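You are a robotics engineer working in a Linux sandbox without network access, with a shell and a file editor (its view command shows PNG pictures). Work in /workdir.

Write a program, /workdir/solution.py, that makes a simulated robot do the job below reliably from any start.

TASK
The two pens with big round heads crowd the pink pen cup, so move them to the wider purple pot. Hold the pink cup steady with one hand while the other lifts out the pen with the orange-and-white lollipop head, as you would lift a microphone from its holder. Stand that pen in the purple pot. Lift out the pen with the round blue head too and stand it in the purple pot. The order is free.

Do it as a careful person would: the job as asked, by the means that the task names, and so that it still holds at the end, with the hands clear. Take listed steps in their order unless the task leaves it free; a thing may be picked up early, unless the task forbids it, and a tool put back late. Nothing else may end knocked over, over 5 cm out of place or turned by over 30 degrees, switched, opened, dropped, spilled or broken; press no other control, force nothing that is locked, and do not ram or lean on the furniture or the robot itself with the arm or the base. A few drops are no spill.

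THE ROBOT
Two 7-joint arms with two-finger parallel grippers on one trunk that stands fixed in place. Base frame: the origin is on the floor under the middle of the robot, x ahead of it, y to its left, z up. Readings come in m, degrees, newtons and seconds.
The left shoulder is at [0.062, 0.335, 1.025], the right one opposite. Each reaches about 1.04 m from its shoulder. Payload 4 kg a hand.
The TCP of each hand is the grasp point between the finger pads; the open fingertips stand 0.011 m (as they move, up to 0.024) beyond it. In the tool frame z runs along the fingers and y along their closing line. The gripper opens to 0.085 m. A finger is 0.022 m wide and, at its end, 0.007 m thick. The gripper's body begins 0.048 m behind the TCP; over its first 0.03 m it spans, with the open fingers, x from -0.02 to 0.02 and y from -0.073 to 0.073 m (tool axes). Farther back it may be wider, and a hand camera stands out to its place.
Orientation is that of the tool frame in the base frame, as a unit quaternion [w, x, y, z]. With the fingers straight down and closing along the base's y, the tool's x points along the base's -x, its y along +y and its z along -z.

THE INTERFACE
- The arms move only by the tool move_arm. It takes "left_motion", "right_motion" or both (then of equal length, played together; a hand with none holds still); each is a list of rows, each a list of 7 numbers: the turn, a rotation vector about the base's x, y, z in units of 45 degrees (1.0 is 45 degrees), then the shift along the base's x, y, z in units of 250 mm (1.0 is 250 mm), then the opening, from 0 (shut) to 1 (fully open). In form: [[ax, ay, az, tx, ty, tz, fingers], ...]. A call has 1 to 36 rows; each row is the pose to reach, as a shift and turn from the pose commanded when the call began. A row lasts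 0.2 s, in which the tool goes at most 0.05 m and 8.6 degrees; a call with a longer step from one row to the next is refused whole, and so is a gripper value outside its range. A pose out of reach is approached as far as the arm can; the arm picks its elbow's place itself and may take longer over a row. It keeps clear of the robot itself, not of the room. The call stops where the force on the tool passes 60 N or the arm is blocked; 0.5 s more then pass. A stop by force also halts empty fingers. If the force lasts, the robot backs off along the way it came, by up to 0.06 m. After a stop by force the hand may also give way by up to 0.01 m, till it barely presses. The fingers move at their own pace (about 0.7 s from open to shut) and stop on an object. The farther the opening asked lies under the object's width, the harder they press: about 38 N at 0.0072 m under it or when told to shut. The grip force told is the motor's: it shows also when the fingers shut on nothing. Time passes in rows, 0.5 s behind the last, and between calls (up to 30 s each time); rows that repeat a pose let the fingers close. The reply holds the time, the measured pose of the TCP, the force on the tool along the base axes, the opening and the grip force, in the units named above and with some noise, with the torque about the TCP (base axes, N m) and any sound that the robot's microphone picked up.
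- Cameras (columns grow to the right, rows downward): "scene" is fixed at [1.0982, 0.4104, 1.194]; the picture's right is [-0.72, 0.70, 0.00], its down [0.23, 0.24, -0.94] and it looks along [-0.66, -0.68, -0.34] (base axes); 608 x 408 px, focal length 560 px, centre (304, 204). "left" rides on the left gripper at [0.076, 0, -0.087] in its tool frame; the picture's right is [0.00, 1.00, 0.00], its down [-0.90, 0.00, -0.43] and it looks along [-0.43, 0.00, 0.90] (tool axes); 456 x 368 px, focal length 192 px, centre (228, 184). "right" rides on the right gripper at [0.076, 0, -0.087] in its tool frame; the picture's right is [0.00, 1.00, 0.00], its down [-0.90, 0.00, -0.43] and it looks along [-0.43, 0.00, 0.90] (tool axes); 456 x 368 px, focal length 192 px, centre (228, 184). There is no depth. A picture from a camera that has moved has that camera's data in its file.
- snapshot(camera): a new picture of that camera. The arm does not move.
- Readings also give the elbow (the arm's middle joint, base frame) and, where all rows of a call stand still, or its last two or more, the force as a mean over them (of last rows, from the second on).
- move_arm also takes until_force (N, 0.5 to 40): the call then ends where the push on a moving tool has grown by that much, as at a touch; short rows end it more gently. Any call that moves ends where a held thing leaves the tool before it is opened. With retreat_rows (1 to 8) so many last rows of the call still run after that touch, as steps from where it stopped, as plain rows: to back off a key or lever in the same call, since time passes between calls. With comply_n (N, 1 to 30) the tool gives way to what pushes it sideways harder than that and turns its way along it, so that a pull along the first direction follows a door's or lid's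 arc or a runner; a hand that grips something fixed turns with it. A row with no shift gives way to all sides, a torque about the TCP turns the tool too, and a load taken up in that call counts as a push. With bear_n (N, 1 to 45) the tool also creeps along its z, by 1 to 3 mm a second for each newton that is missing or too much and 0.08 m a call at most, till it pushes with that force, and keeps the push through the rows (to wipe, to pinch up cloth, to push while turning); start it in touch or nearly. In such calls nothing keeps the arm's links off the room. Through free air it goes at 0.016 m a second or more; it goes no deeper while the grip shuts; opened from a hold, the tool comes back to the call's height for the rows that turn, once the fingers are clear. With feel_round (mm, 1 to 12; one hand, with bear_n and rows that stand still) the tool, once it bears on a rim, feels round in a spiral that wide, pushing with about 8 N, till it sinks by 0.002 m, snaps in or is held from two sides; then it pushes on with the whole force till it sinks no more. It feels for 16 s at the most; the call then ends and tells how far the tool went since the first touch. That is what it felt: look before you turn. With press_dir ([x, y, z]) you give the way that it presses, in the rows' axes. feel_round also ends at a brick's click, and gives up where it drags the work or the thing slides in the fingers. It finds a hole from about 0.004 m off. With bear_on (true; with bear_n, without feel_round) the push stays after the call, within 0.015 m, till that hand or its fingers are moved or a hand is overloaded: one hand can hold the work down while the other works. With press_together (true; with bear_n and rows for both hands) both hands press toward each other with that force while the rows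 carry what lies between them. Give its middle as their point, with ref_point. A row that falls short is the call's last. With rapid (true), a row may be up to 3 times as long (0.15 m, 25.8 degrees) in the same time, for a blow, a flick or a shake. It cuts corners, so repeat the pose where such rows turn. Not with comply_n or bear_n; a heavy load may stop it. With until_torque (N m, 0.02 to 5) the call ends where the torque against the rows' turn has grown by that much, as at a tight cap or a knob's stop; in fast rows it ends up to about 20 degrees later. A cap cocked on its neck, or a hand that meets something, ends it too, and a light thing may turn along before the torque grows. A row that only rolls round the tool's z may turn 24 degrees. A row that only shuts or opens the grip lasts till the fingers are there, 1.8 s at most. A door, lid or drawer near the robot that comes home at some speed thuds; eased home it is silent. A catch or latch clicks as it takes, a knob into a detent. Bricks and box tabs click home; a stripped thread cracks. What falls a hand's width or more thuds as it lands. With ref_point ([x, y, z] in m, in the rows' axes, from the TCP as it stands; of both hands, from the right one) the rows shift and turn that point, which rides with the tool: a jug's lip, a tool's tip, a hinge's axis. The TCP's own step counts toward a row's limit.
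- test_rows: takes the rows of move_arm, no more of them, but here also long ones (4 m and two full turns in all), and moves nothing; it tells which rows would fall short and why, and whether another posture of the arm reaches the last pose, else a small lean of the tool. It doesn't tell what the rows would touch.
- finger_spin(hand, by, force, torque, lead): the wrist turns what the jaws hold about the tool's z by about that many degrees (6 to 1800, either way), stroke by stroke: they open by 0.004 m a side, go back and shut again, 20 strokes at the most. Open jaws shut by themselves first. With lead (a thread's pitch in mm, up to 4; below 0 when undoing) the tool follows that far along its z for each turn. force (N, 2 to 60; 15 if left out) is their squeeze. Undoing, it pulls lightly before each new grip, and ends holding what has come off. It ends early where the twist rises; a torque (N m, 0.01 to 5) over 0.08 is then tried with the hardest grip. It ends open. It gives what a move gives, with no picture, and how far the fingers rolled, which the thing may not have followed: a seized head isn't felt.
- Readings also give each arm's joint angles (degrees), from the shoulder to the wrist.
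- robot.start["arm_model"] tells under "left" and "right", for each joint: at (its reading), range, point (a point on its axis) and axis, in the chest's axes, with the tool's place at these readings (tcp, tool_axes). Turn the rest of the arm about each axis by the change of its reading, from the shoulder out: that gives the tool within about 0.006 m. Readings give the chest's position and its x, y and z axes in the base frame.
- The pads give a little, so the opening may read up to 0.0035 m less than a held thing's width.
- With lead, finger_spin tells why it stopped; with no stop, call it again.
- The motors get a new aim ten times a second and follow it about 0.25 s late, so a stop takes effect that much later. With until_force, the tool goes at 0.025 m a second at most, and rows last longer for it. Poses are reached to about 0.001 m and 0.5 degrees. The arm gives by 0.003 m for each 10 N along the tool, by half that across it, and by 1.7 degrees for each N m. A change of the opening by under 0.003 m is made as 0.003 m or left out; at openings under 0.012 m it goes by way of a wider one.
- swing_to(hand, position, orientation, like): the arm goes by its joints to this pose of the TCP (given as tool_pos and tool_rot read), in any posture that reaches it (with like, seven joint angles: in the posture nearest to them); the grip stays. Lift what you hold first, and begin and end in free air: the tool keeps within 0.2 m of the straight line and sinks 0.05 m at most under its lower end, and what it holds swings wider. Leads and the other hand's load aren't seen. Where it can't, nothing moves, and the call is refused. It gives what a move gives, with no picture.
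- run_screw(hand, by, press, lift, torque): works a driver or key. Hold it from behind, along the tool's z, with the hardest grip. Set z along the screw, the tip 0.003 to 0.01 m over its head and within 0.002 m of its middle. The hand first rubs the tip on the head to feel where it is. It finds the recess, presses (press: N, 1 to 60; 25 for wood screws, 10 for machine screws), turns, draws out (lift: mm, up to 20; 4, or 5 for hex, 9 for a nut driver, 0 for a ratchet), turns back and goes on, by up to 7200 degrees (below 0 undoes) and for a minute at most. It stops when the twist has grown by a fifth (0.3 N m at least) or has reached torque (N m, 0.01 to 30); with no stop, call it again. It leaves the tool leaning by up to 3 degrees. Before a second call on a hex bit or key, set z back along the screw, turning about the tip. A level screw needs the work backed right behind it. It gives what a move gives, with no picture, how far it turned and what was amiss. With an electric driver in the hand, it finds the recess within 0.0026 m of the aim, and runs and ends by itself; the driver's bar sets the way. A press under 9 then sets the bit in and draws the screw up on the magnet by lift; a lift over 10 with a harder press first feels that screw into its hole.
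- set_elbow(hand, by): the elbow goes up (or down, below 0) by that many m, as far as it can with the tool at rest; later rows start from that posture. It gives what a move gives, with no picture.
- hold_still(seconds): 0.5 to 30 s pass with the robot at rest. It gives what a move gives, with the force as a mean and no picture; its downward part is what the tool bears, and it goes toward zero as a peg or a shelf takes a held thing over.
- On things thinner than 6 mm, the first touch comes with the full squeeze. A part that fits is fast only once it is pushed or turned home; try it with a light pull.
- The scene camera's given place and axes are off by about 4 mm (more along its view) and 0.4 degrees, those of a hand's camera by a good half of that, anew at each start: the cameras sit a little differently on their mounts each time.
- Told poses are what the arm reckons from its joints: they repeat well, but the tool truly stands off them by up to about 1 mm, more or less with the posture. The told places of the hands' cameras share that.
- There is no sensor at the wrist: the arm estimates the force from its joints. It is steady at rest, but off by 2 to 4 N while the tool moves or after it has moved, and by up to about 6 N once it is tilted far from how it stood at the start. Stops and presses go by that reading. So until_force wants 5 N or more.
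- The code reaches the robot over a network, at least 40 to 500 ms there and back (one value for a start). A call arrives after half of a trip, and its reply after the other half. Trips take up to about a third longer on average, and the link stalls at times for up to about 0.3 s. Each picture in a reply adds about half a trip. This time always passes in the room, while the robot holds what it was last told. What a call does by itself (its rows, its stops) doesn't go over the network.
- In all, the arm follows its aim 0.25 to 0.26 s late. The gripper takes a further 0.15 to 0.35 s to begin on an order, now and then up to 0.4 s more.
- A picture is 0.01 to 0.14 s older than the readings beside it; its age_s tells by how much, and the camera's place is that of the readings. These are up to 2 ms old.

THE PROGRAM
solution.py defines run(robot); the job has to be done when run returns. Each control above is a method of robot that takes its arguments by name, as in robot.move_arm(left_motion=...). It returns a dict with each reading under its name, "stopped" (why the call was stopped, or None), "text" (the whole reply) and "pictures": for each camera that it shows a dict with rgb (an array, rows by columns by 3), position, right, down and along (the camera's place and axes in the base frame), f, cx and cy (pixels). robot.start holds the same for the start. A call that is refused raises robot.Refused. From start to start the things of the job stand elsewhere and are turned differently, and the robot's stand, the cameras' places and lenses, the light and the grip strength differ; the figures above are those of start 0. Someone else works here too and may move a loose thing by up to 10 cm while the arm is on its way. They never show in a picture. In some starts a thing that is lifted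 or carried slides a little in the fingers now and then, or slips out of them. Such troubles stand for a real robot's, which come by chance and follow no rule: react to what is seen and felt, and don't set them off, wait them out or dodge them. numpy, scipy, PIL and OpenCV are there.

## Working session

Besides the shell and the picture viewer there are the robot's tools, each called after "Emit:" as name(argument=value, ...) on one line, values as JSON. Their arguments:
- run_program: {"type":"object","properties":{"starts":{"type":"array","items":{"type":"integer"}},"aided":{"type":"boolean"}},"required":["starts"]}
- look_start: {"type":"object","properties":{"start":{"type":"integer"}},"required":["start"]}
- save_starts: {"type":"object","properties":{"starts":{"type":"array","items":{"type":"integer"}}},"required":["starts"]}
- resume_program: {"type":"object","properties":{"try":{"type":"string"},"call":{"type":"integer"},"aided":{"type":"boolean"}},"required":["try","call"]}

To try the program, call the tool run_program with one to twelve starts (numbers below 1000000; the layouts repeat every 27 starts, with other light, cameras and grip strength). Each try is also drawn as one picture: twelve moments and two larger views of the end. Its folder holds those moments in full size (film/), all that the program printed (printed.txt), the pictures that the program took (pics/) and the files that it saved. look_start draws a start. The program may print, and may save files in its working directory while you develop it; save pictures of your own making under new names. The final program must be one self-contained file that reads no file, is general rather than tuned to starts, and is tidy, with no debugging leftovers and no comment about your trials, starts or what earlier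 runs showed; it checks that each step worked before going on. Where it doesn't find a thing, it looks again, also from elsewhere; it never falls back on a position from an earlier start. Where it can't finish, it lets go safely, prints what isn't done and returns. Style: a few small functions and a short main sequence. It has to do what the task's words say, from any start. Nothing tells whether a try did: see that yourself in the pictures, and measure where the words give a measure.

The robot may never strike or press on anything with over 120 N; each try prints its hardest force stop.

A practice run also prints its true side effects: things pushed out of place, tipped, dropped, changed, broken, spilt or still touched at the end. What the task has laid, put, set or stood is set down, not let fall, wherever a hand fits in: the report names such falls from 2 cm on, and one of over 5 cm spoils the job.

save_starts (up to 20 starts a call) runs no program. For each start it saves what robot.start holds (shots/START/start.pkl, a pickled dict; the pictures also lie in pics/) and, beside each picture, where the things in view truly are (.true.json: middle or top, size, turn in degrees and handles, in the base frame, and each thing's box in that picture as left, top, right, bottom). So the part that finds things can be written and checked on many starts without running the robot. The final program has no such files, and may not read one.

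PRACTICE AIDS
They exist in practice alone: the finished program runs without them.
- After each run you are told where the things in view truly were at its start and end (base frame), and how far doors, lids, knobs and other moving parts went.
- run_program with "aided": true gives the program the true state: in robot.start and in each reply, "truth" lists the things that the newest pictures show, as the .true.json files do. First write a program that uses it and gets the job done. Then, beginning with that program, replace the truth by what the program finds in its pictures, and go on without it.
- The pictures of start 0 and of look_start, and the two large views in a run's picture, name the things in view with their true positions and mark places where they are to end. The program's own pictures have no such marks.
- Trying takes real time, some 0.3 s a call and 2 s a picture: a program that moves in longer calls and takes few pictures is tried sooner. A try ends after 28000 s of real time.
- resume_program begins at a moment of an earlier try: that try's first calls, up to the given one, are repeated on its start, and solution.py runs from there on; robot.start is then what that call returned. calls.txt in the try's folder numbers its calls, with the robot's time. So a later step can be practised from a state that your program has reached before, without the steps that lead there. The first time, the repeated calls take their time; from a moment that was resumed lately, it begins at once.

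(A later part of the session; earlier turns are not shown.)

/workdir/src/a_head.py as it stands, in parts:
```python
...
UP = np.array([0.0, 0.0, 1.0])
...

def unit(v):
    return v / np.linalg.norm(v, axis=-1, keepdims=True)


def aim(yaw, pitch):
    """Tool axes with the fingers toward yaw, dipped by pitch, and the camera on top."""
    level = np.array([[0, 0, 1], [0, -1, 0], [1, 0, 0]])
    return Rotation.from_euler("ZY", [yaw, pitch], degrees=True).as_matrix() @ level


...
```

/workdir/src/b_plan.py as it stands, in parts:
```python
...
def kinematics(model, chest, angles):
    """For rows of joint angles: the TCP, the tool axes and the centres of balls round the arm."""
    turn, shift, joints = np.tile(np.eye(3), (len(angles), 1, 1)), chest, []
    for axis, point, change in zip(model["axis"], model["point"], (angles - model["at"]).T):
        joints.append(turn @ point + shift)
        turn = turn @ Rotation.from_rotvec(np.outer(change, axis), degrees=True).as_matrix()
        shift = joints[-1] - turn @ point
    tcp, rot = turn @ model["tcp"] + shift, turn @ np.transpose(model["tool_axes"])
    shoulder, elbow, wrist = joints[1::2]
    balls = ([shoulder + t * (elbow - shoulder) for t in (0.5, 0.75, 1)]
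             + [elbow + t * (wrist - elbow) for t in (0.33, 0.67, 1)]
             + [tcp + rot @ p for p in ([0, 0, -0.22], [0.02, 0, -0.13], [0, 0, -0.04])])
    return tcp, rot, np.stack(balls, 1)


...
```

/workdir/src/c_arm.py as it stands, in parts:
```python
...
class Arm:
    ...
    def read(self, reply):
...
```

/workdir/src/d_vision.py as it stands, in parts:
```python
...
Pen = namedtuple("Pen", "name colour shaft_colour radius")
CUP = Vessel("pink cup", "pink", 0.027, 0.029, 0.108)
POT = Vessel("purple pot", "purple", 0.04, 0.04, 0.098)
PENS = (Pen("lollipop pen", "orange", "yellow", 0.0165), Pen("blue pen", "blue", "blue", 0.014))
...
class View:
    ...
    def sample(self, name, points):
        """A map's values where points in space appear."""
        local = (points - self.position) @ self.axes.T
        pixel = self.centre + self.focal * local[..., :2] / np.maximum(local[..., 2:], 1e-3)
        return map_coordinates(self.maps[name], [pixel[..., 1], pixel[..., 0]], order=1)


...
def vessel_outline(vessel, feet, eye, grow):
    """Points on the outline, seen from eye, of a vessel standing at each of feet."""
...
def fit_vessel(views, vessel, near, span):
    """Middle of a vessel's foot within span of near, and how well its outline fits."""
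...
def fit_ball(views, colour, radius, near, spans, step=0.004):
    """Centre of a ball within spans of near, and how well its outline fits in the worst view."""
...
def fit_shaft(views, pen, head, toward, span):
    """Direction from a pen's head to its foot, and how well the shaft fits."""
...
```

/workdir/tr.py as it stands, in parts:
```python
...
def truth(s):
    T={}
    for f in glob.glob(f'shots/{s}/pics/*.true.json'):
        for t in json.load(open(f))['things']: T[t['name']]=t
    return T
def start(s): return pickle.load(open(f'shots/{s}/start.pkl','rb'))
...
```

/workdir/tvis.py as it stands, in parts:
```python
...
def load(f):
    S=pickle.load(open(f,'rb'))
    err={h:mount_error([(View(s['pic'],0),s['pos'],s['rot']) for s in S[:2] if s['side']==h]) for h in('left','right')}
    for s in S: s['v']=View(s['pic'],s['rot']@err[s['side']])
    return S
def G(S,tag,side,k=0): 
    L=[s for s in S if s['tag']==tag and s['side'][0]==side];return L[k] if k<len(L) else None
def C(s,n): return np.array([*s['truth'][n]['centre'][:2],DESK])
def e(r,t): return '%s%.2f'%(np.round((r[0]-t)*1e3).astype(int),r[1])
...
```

```bash
cd /workdir && cat kin.py geo.py tsim.py tvis.py tr.py
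```

```text
from tr import *
from scipy.spatial.transform import Rotation as Rot
from scipy.optimize import least_squares
M=start(0)['arm_model']; CH=np.array([0,0,1.0248])
def fk(h,q,full=False):
    m=M[h];R=np.eye(3);t=np.zeros(3);P=[]
    for a,p,q0,qi in zip(m['axis'],m['point'],m['at'],q):
        a=np.array(a);p=np.array(p);P.append(R@p+t+CH)
        r=Rot.from_rotvec(a/np.linalg.norm(a)*np.radians(qi-q0)).as_matrix()
        t=t+R@(p-r@p);R=R@r
    o=(R@m['tcp']+t+CH,R@np.array(m['tool_axes']).T)
    return o+(np.array(P),) if full else o
def aim(yaw,pitch):
    return Rot.from_euler('ZY',[yaw,pitch],degrees=True).as_matrix()@np.array([[0,0,1],[0,-1,0],[1,0,0.]])
def ik(h,p,R,q0):
    def f(q):
        a,b=fk(h,q);return np.r_[(a-p)*1000,Rot.from_matrix(b@R.T).as_rotvec()*300,(q-q0)*.01]
    r=least_squares(f,np.array(q0,float));return r.x,np.abs(r.fun[:6]).max()
if __name__=='__main__':
    np.set_printoptions(precision=3,suppress=True)
    for s in [1,15,19]:
        d=start(s);print(fk('left',d['left_joint angles'])[0],d['left_tool_pos'],fk('right',d['right_joint angles'])[0],d['right_tool_pos'])
    for h,p,y,pt in [('left',(.52,.16,1.0),-20,40),('left',(.55,.16,1.02),-20,45),('right',(.52,-.24,1.0),35,40),('right',(.55,-.24,1.02),35,45),('right',(.8,-.03,.79),65,10),('right',(.7,-.13,.79),65,10),('left',(.78,-.15,.886),-20,35),('left',(.78,-.15,.886),10,35),('left',(1.,.08,1.),-15,30),('left',(.59,.04,.89),-15,30)]:
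        q,e=ik(h,np.array(p),aim(y,pt),[10,20,0,100,0,20,-20]);print(h,p,y,pt,q,round(e,2),fk(h,q,1)[2][[3,5]].ravel())
def ik2(h,p,R,ez,q0):
    def f(q):
        a,b,P=fk(h,q,1);return np.r_[(a-p)*1000,Rot.from_matrix(b@R.T).as_rotvec()*300,(P[3,2]-ez)*300]
    q=least_squares(f,np.array(q0,float)).x;print(h,q.round(0).tolist(),fk(h,q,1)[2][[3,5]].ravel());return q
def follow(h,q,p,R,n=40):
    q=np.array(q,float);p0,R0=fk(h,q);w=Rot.from_matrix(R@R0.T).as_rotvec()
    for t in np.linspace(0,1,n+1)[1:].tolist()+[1,1]:
        pt=p0+t*(np.array(p)-p0);Rt=Rot.from_rotvec(w*t).as_matrix()@R0
        def e(q): a,b=fk(h,q);return np.r_[pt-a,Rot.from_matrix(Rt@b.T).as_rotvec()]
        e0=e(q);J=np.array([(e0-e(q+.01*d))/.01 for d in np.eye(7)]).T;q=q+np.linalg.pinv(J)@e0
    return q
from kin import *
import itertools
def boxes(w):
    h=w/2; tip=np.sqrt(.057**2-(h-.006)**2)-.033
    B=[]
    for s in (1,-1):
        B+=[((-.011,s*h,tip-.04),(.011,s*(h+.009),tip)),((-.02,s*(h+.002),-.05),(.02,s*(h+.032),tip-.036)),((-.02,0,-.1),(.02,s*max(.066,h+.031),-.045))]
    B+=[((-.04,-.04,-.34),(.04,.04,-.095)),((.03,-.016,-.118),(.097,.016,-.08)),((.03,-.046,-.16),(.08,.046,-.135)),((-.056,-.02,-.118),(-.03,.02,-.08))]
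    B=np.array(B);return B.mean(1),np.abs(B[:,1]-B[:,0])/2
def clear(p,R,w,O):
    c,h=boxes(w);q=np.abs(((O[:,:3]-p)@R)[:,None]-c)-h
    return ((np.linalg.norm(np.maximum(q,0),axis=2)+np.minimum(q.max(2),0)).min(1)-O[:,3]).min()
def pts(p,R,w):
    c,h=boxes(w);g=np.array(list(itertools.product(np.linspace(-1,1,5),repeat=3)))
    P=(c[:,None]+h[:,None]*g).reshape(-1,3)@R.T+p;return np.c_[P,np.zeros(len(P))]
def rod(a,b,r): return np.c_[np.linspace(a,b,25),np.full(25,r)]
def aim3(y,p,r): return aim(y,p)@Rot.from_euler('z',r,degrees=True).as_matrix()
lol=np.array([-.0211,-.0268,.8856]);blu=np.array([.0239,-.0162,.890])
thin=np.vstack([rod([-.008,.004,.733],[-.0238,.0124,.889],.0045),rod([-.002,.008,.733],[-.0045,.0246,.878],.005)])
if __name__=='__main__':
  for name,head,r,O in [('lol',lol,.0165,np.vstack([thin,[[*blu,.014]]])),('lol noblue',lol,.0165,thin),('blue',blu,.014,thin),('blue first',blu,.014,np.vstack([thin,[[*lol,.0165]]]))]:
    for ry in (60,75,90):
        R=aim(ry,7);H=pts(np.array([0,0,.79])-.008*R[:,2],R,.056)
        print(name,'right yaw',ry, 'lowest',H[:,2].min().round(3))
        for pt in (25,35,45):
            row=[]
            for y in range(-80,21,10):
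                L=aim(y,pt);p=head-.011*L[:,2];w=2*r+.011
                row.append('%d:%3.0f/%3.0f'%(y,1000*clear(p,L,w,O),1000*clear(p,L,w,H)))
            print('  ',pt,'  '.join(row))
from tplan import *
def follow(a,q,p,R,n=20):
    p0,R0,_=[x[0] for x in a.at(q)];w=Rotation.from_matrix(R@R0.T).as_rotvec();Q=[]
    for t in np.linspace(0,1,n+1)[1:].tolist()+[1,1]:
        P,M,_=a.at(np.vstack([q,q+.01*np.eye(7)]))
        e=np.c_[p0+t*(np.array(p)-p0)-P,Rotation.from_matrix(Rotation.from_rotvec(w*t).as_matrix()@R0@M.transpose(0,2,1)).as_rotvec()]
        J=((e[0]-e[1:])/.01).T;q=q+J.T@np.linalg.solve(J@J.T+1e-8*np.eye(6),e[0]);Q.append(q)
    return Q
if __name__=='__main__':
  for s in range(27):
    d=D[s];L,R=A(d,'left'),A(d,'right');cup=d['cup']*[1,1,0];pot=d['pot']*[1,1,0]
    out=[]
    for a in (L,R):
        Q=[READY[a.side]]
        def go(p,M): Q.extend(follow(a,Q[-1],p,M))
        if a is L:
            for h,y in ((cup+[-.021,-.027,.886],0),(cup+[.024,-.016,.89],-35)):
                B=aim(y,32);p=h-.011*B[:,2];go(p-.07*B[:,2]+UP*.05,B);go(p-.05*B[:,2],B);go(p,B);go(p+UP*.17,B)
                v=pot-[.06,.1,0];B=aim(np.degrees(np.arctan2(v[1],v[0]))-8,32);p=pot+UP*.886-.011*B[:,2];go(p+UP*.17,B);go(p,B);go(p-.07*B[:,2]+UP*.05,B)
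        else:
            B=aim(80,12);p=cup+UP*.79-.006*B[:,2]
            for k in range(2):
                go(p-.1*B[:,2]+UP*.1,B);go(p-.07*B[:,2],B);go(p,B);go(p-.07*B[:,2],B)
                v=pot-cup+[0,.1,0];go(p-.1*B[:,2]+UP*.14,aim(np.degrees(np.arctan2(v[1],v[0]))*.5+35,5))
        Q=np.array(Q);E=a.at(Q)[2][:,2]
        out.append('%s el y%.2f..%.2f z%.2f..%.2f q1 %d..%d q3 %d..%d q4>%d |q5|%d |q6|%d |q7|%d'%(a.side[0],E[:,1].min(),E[:,1].max(),E[:,2].min(),E[:,2].max(),Q[:,0].min(),Q[:,0].max(),Q[:,2].min(),Q[:,2].max(),Q[:,3].min(),*np.abs(Q[:,4:]).max(0)))
    print(s,*out)
import glob,sys,pickle,time
exec(open('src/a_head.py').read()+open('src/d_vision.py').read())
np.set_printoptions(precision=1,suppress=True,linewidth=250,floatmode='fixed')
def load(f):
    S=pickle.load(open(f,'rb'))
    err={h:mount_error([(View(s['pic'],0),s['pos'],s['rot']) for s in S[:2] if s['side']==h]) for h in('left','right')}
    for s in S: s['v']=View(s['pic'],s['rot']@err[s['side']])
    return S
def G(S,tag,side,k=0): 
    L=[s for s in S if s['tag']==tag and s['side'][0]==side];return L[k] if k<len(L) else None
def C(s,n): return np.array([*s['truth'][n]['centre'][:2],DESK])
def e(r,t): return '%s%.2f'%(np.round((r[0]-t)*1e3).astype(int),r[1])
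if __name__=='__main__':
  for f in sorted(glob.glob('runs/009*/shots.pkl')):
    S=load(f);t0=time.time()
    V=[S[0]['v'],S[1]['v']];cup=C(S[1],'pink pen cup');pot=C(S[1],'pen pot')
    o=[f[14:16],'look',e(fit_vessel(V,CUP,[.8,0],.35),cup),e(fit_vessel(V,POT,[.8,0],.35),pot)]
    V=[G(S,'pre','r')['v'],G(S,'pre','l')['v']]
    o+=['pre',e(fit_vessel(V,CUP,cup,.12),cup),'low',e(fit_vessel([G(S,'low','r')['v']],CUP,cup,.12),cup)]
    for pen,off in zip(PENS,([-.0211,-.0268,.1556],[.0239,-.0162,.16])):
        o+=[pen.colour,e(fit_ball(V,pen.colour,pen.radius,cup+UP*.152,[.06,.06,.012]),cup+off)]
    for c,off in (('lilac',[-.0233,.012,.158]),('black',[-.0045,.024,.147])):
        o+=[c,e(fit_ball(V,c,.0048,cup+UP*.152,[.04,.04,.008],.002),cup+off)]
    print(*o,'%.1f'%(time.time()-t0))
import json,pickle,glob
def truth(s):
    T={}
    for f in glob.glob(f'shots/{s}/pics/*.true.json'):
        for t in json.load(open(f))['things']: T[t['name']]=t
    return T
def start(s): return pickle.load(open(f'shots/{s}/start.pkl','rb'))
import numpy as np
def proj(p,X):
    d=np.asarray(X,float)-p['position']
    z=d@p['along']
    return np.stack([p['cx']+p['f']*(d@p['right'])/z,p['cy']+p['f']*(d@p['down'])/z],-1)
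def ray(p,u,v):
    d=p['along']+p['right']*(u-p['cx'])/p['f']+p['down']*(v-p['cy'])/p['f']
    return d/np.linalg.norm(d)
def tri(rs):
    A=np.zeros((3,3));b=np.zeros(3)
    for o,d in rs:
        M=np.eye(3)-np.outer(d,d);A+=M;b+=M@o
    X=np.linalg.solve(A,b)
    return X,[round(float(np.linalg.norm(np.cross(X-o,d))),4) for o,d in rs]
```

```bash
cd /workdir && ls runs/009_start1 runs/009_start1/film | head -40; cat runs/009_start1/printed.txt; python3 -c "
import pickle
S=pickle.load(open('runs/009_start1/shots.pkl','rb'))
print([(s['tag'],s['side'][0]) for s in S])
for k,v in S[-1]['truth'].items(): print(k,v)
"; nproc
```

```text
runs/009_start1:
calls.txt
film
film.png
pics
printed.txt
shots.pkl
solution.py

runs/009_start1/film:
00_0s.png
01_11s.png
02_17s.png
03_32s.png
04_44s.png
05_57s.png
06_63s.png
07_77s.png
08_88s.png
09_99s.png
10_105s.png
11_117s.png
right dev [0. 0. 0. 0. 1. 0. 0.]
left dev [4. 3. 4. 0. 2. 4. 0.]
loll grip [-51 -13  57] t15 g32.8 lift [-52 -14  58] t15 g32.8 watch [-51 -13  58] t15 g32.8 over [-51 -13  57] t16 g32.8 in [-51 -13  57] t16 g32.8 end 36
blue grip [-81  12  28] t23 g19.6 lift [-225   12  118] t23 g19.6 watch [-225   11  119] t23 g19.6 over [-272   93   35] t23 g19.6 !!LOST [0.795, -0.089, 0.813]
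{'name': 'blue topper pen', 'centre': [0.795, -0.089, 0.813], 'size': [0.028, 0.028, 0.17], 'yaw': -92.0, 'tilt': 23, 'foot_top_z': [0.727, 0.898]}
[('look', 'l'), ('look', 'r'), ('pre', 'r'), ('pre', 'l'), ('low', 'r'), ('near', 'l'), ('grip', 'l'), ('lift', 'l'), ('watch', 'r'), ('over', 'l'), ('over', 'r'), ('in', 'r'), ('after', 'l'), ('after', 'r'), ('pre', 'r'), ('pre', 'l'), ('low', 'r'), ('near', 'l'), ('grip', 'l'), ('lift', 'l'), ('watch', 'r'), ('over', 'l'), ('over', 'r'), ('lost', 'l'), ('lost', 'r')]
pink pen cup {'name': 'pink pen cup', 'centre': [0.801, -0.08, 0.784], 'size': [0.06, 0.057, 0.108], 'yaw': -91.0, 'tilt': 0, 'foot_top_z': [0.73, 0.838]}
lollipop pen {'name': 'lollipop pen', 'centre': [0.901, -0.037, 0.804], 'size': [0.033, 0.033, 0.17], 'yaw': -92.0, 'tilt': 36, 'foot_top_z': [0.722, 0.886]}
pen pot {'name': 'pen pot', 'centre': [0.914, -0.032, 0.779], 'size': [0.08, 0.08, 0.098], 'yaw': -39.0, 'tilt': 0, 'foot_top_z': [0.73, 0.828]}
blue topper pen {'name': 'blue topper pen', 'centre': [0.795, -0.089, 0.813], 'size': [0.028, 0.028, 0.17], 'yaw': -92.0, 'tilt': 23, 'foot_top_z': [0.727, 0.898]}
bookmark ribbon {'name': 'bookmark ribbon', 'centre': [0.643, -0.413, 0.716], 'corners': [[0.669, -0.405, 0.738], [0.669, -0.405, 0.738], [0.634, -0.416, 0.702], [0.634, -0.417, 0.678]], 'top_z': 0.738}
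lilac pen {'name': 'lilac pen', 'centre': [0.784, -0.073, 0.812], 'size': [0.009, 0.009, 0.158], 'yaw': -92.0, 'tilt': 7, 'foot_top_z': [0.733, 0.892]}
white pen {'name': 'white pen', 'centre': [0.791, -0.066, 0.807], 'size': [0.01, 0.01, 0.147], 'yaw': -91.0, 'tilt': 9, 'foot_top_z': [0.733, 0.881]}
2
```

View /workdir/start0/pics/000_scene.png

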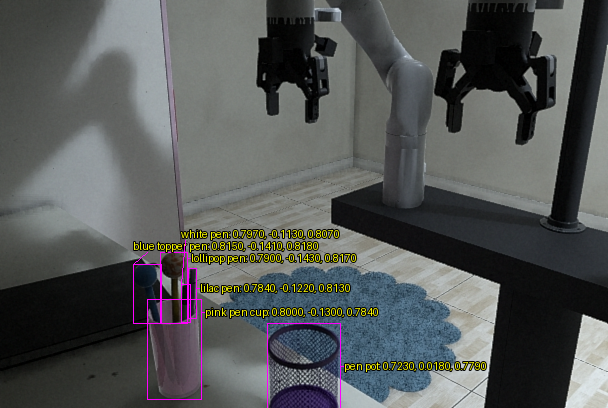

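```bash
cd /workdir && cat tplan.py && cat > t1.py <<'E'
from tvis import *
from scipy.optimize import minimize
import tr
m=tr.start(0)['arm_model']
for h in m: print(h,m[h]['range'])
ALL=[load(f) for f in sorted(glob.glob('runs/009*/shots.pkl'))]
for name,ves in (('pink pen cup',CUP),('pen pot',POT)):
  for tags in (('look',),('pre',),('low','watch'),('after',)):
    V=[(s['v'],C(s,name)) for S in ALL for s in S if s['tag'] in tags and name in s['truth']]
    def f(p):
        v_=ves._replace(foot_radius=p[0]/1e3,radius=p[1]/1e3,height=(p[2]-p[3])/1e3)
        return -np.mean([(v.sample(ves.colour,vessel_outline(v_,c[None]+UP*p[3]/1e3,v.position,-.002))-v.sample(ves.colour,vessel_outline(v_,c[None]+UP*p[3]/1e3,v.position,.002))).mean() for v,c in V])
    x0=np.array([ves.foot_radius*1e3,ves.radius*1e3,ves.height*1e3,0])
    r=minimize(f,x0,method='Nelder-Mead',options=dict(initial_simplex=np.vstack([x0,x0+3*np.eye(4)]),xatol=.1))
    print(name,tags,r.x,round(f(x0),2),round(r.fun,2))
for s in (16,248,254): T=tr.truth(s);print(s,T['pink pen cup']['centre'],T['pen pot']['centre'])
E
python3 t1.py
```

```text
import pickle,time,sys
exec(open('src/a_head.py').read()+open('src/b_plan.py').read())
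np.set_printoptions(precision=3,suppress=True,linewidth=200)
D=pickle.load(open('postures.pkl','rb'))
class A:
    def __init__(s,d,side): s.side=side;s.model=d['arm_model'][side];s.chest=np.array(d['chest position']);s.angles=np.array(d[side+'_joint angles']);s.elbow=np.array(d[side+'_elbow'])
    def at(s,q): return kinematics(s.model,s.chest,np.atleast_2d(q))
if __name__=='__main__':
  for s in map(int,sys.argv[1:]) if sys.argv[1:] else D:
    d=D[s];L,R=A(d,'left'),A(d,'right');out=[]
    for a,o in ((R,L),(L,R)):
        t=time.time()
        try: P=way_to_ready(a,o)
        except Trouble: out.append('FAIL');continue
        Q=np.vstack([np.linspace(x,y,50) for x,y in zip(P,P[1:])]);tcp,_,B=a.at(Q);c=d['cup']
        cl=box_distance(B,[[[c[0]-.515,-2,1.438],[2,2,3]],[[c[0]-.515,c[1]+.68,0],[2,2,3]]])-BALL_RADII
        worse=(cl-np.minimum(cl[0],0)).min()
        out.append('%s n%d len%4.0f tcp%.2f %s t%4.1f %s'%(a.side[0],len(P),np.abs(np.diff(P,axis=0)).max(1).sum(),np.linalg.norm(np.diff(tcp,axis=0),axis=1).sum(),'TWIN' if P[-1][1]<0 else '',time.time()-t,'WORSE %.3f'%worse if worse<-.001 else ''));a.angles=P[-1]
    print(s,*out,flush=True)
left [[-175.0, 175.0], [-126.0, 126.0], [-175.0, 175.0], [2.0, 145.0], [-175.0, 175.0], [-117.0, 117.0], [-175.0, 175.0]]
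right [[-175.0, 175.0], [-126.0, 126.0], [-175.0, 175.0], [2.0, 145.0], [-175.0, 175.0], [-117.0, 117.0], [-175.0, 175.0]]
pink pen cup ('look',) [ 24.1  31.4 108.9  -3.4] -0.35 -0.45
pink pen cup ('pre',) [ 24.8  31.2 109.0   2.4] -0.32 -0.48
pink pen cup ('low', 'watch') [ 24.0  30.4 109.4   0.1] -0.43 -0.63
pink pen cup ('after',) [ 25.2  30.7 109.8   0.2] -0.37 -0.48
pen pot ('look',) [40.6 40.2 97.3  1.2] -0.58 -0.58
pen pot ('pre',) [40.7 40.3 97.7  2.6] -0.45 -0.47
pen pot ('low', 'watch') [40.3 40.9 97.8  2.4] -0.45 -0.48
pen pot ('after',) [41.2 40.3 98.2  3.2] -0.46 -0.49
16 [0.8, -0.08, 0.784] [0.99, 0.035, 0.779]
248 [0.75, -0.03, 0.784] [0.694, 0.096, 0.779]
254 [0.8, -0.08, 0.784] [0.878, 0.108, 0.779]
```

```bash
cd /workdir && cp -r src src_old && python3 - <<'E'
import re
def sub(f,a,b):
    s=open(f).read(); assert a in s,(f,a); open(f,'w').write(s.replace(a,b))
sub('src/a_head.py','''def aim(yaw, pitch):
    """Tool axes with the fingers toward yaw, dipped by pitch, and the camera on top."""
    level = np.array([[0, 0, 1], [0, -1, 0], [1, 0, 0]])
    return Rotation.from_euler("ZY", [yaw, pitch], degrees=True).as_matrix() @ level
''','''def aim(angles):
    """Tool axes for (yaw, dip, roll); at zero the fingers point ahead and the camera is on top."""
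    return Rotation.from_euler("ZYX", angles, degrees=True).as_matrix() @ [[0, 0, 1], [0, -1, 0], [1, 0, 0]]


def aims(yaws, dips, rolls=(0,)):
    return aim(list(itertools.product(yaws, dips, rolls)))


def turn_between(first, second):
    return Rotation.from_matrix(second @ np.swapaxes(first, -1, -2)).as_rotvec()
''')
sub('src/a_head.py','''def unit(v):
    return v / np.linalg.norm(v, axis=-1, keepdims=True)
''','''def length(v):
    return np.linalg.norm(v, axis=-1)


def unit(v):
    return v / length(v)[..., None]
''')
sub('src/b_plan.py','''    """For rows of joint angles: the TCP, the tool axes and the centres of balls round the arm."""
    turn, shift, joints = np.tile(np.eye(3), (len(angles), 1, 1)), chest, []
''','''    """For rows of joint angles: the TCP, the tool axes, the centres of balls round the arm, the Jacobian."""
    turn, shift, joints, axes = np.tile(np.eye(3), (len(angles), 1, 1)), chest, [], []
''')
sub('src/b_plan.py','''        joints.append(turn @ point + shift)
''','''        joints.append(turn @ point + shift)
        axes.append(turn @ axis)
''')
sub('src/b_plan.py','''    return tcp, rot, np.stack(balls, 1)
''','''    jacobian = [np.hstack([np.cross(axis, tcp - joint), axis]) for axis, joint in zip(axes, joints)]
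    return tcp, rot, np.stack(balls, 1), np.stack(jacobian, 2)
''')
sub('src/d_vision.py','0.027, 0.029, 0.108','0.0245, 0.0305, 0.109')
E
cat > t2.py <<'E'
from tvis import *
for f in sorted(glob.glob('runs/009*/shots.pkl')):
    S=load(f);o=[f[14:16]]
    V=[G(S,'pre','r')['v'],G(S,'pre','l')['v']];s=G(S,'pre','l');cup=C(s,'pink pen cup')
    o+=[e(fit_vessel(V,CUP,cup,.12),cup)]
    for pen,off,n in zip(PENS,([-.0211,-.0268,.1556],[.0239,-.0162,.16]),('lollipop pen','blue topper pen')):
        h=fit_ball(V,pen.colour,pen.radius,cup+UP*.152,[.06,.06,.012])[0]
        w,fit=fit_shaft(V,pen,h,-UP,.5);tw=unit(s['truth'][n]['centre']-(cup+off))
        o+=[n[:4],e((h+.155*w,fit),cup+off+.155*tw),np.round(1e3*(off+.155*tw))]
    for k in (0,1):
        s=G(S,'over','l',k)
        o+=['overL',e(fit_vessel([s['v']],POT,C(s,'pen pot'),.12),C(s,'pen pot'))]
    print(*o)
E
python3 t2.py
```

```text
1/ [0 0 0]0.45 loll [-5 49 16]0.29 [3.0 3.0 6.0] blue [32 59 14]0.42 [ 5.0 -5.0  7.0] overL [-3  1  0]0.69 overL [ 4 -2  0]0.80
10 [1 1 0]0.38 loll [-5 53 16]0.18 [3.0 3.0 6.0] blue [34 62 17]0.18 [ 5.0 -5.0  7.0] overL [-1  2  0]0.62 overL [ 2 -6  0]0.74
14 [0 2 0]0.51 loll [-5 51 17]0.28 [3.0 3.0 6.0] blue [32 62 14]0.38 [ 5.0 -5.0  7.0] overL [0 3 0]0.72 overL [ 6 -3  0]0.77
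15 [1 1 0]0.58 loll [-4 48 18]0.29 [3.0 3.0 6.0] blue [31 60 16]0.40 [ 5.0 -5.0  7.0] overL [ 2 -1  0]0.74 overL [ 2 -1  0]0.79
19 [ 0 -1  0]0.49 loll [-5 48 17]0.29 [3.0 3.0 6.0] blue [30 59 15]0.42 [ 5.0 -5.0  7.0] overL [-2 -2  0]0.71 overL [-6  2  0]0.51
2/ [1 2 0]0.41 loll [-9 51 17]0.29 [3.0 3.0 6.0] blue [29 60 15]0.41 [ 5.0 -5.0  7.0] overL [-3 -1  0]0.61 overL [16 -6  0]0.72
22 [-1  1  0]0.54 loll [-10  49  18]0.29 [3.0 3.0 6.0] blue [29 60 15]0.42 [ 5.0 -5.0  7.0] overL [-2 -1  0]0.66 overL [ 2 -1  0]0.90
4/ [1 1 0]0.33 loll [-6 51 16]0.30 [3.0 3.0 6.0] blue [31 62 14]0.40 [ 5.0 -5.0  7.0] overL [-4  1  0]0.67 overL [19 -3  0]0.43
```

```bash
cd /workdir && cat > t3.py <<'E'
from tvis import *
S=load('runs/009_start15/shots.pkl');rows=[]
def px(v,P):
    l=(P-v.position)@v.axes.T;return v.centre+v.focal*l[...,:2]/l[...,2:]
V=[G(S,'pre','r')['v'],G(S,'pre','l')['v']]
for side in 'rl':
    s=G(S,'pre',side);v=s['v'];cup=C(s,'pink pen cup')
    ims=[s['pic']['rgb'][...,::-1].copy(),(np.dstack([v.maps['blue'],v.maps['yellow'],v.maps['orange']])*255).astype(np.uint8)]
    c=px(v,cup+UP*.1).astype(int);K=3
    ims=[cv2.resize(i,None,fx=K,fy=K,interpolation=cv2.INTER_CUBIC) for i in ims]
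    for pen,off,n in zip(PENS,([-.0211,-.0268,.1556],[.0239,-.0162,.16]),('lollipop pen','blue topper pen')):
        h=fit_ball(V,pen.colour,pen.radius,cup+UP*.152,[.06,.06,.012])[0]
        w,fit=fit_shaft(V,pen,h,-UP,.5);tw=unit(s['truth'][n]['centre']-(cup+off))
        for a,b,col in ((h,w,(255,0,255)),(cup+off,tw,(255,255,255))):
            for p in px(v,np.linspace(a,a+.155*b,12)): cv2.circle(ims[1],tuple(((p+.5)*K).astype(int)),1,col,-1)
    y0=max(0,c[1]-90);x0=c[0]-80
    rows.append(np.hstack([i[y0*K:(y0+170)*K,x0*K:(x0+160)*K] for i in ims]))
cv2.imwrite('pics/t3.png',np.vstack(rows))
E
python3 t3.py
```

```text
(no output)
```

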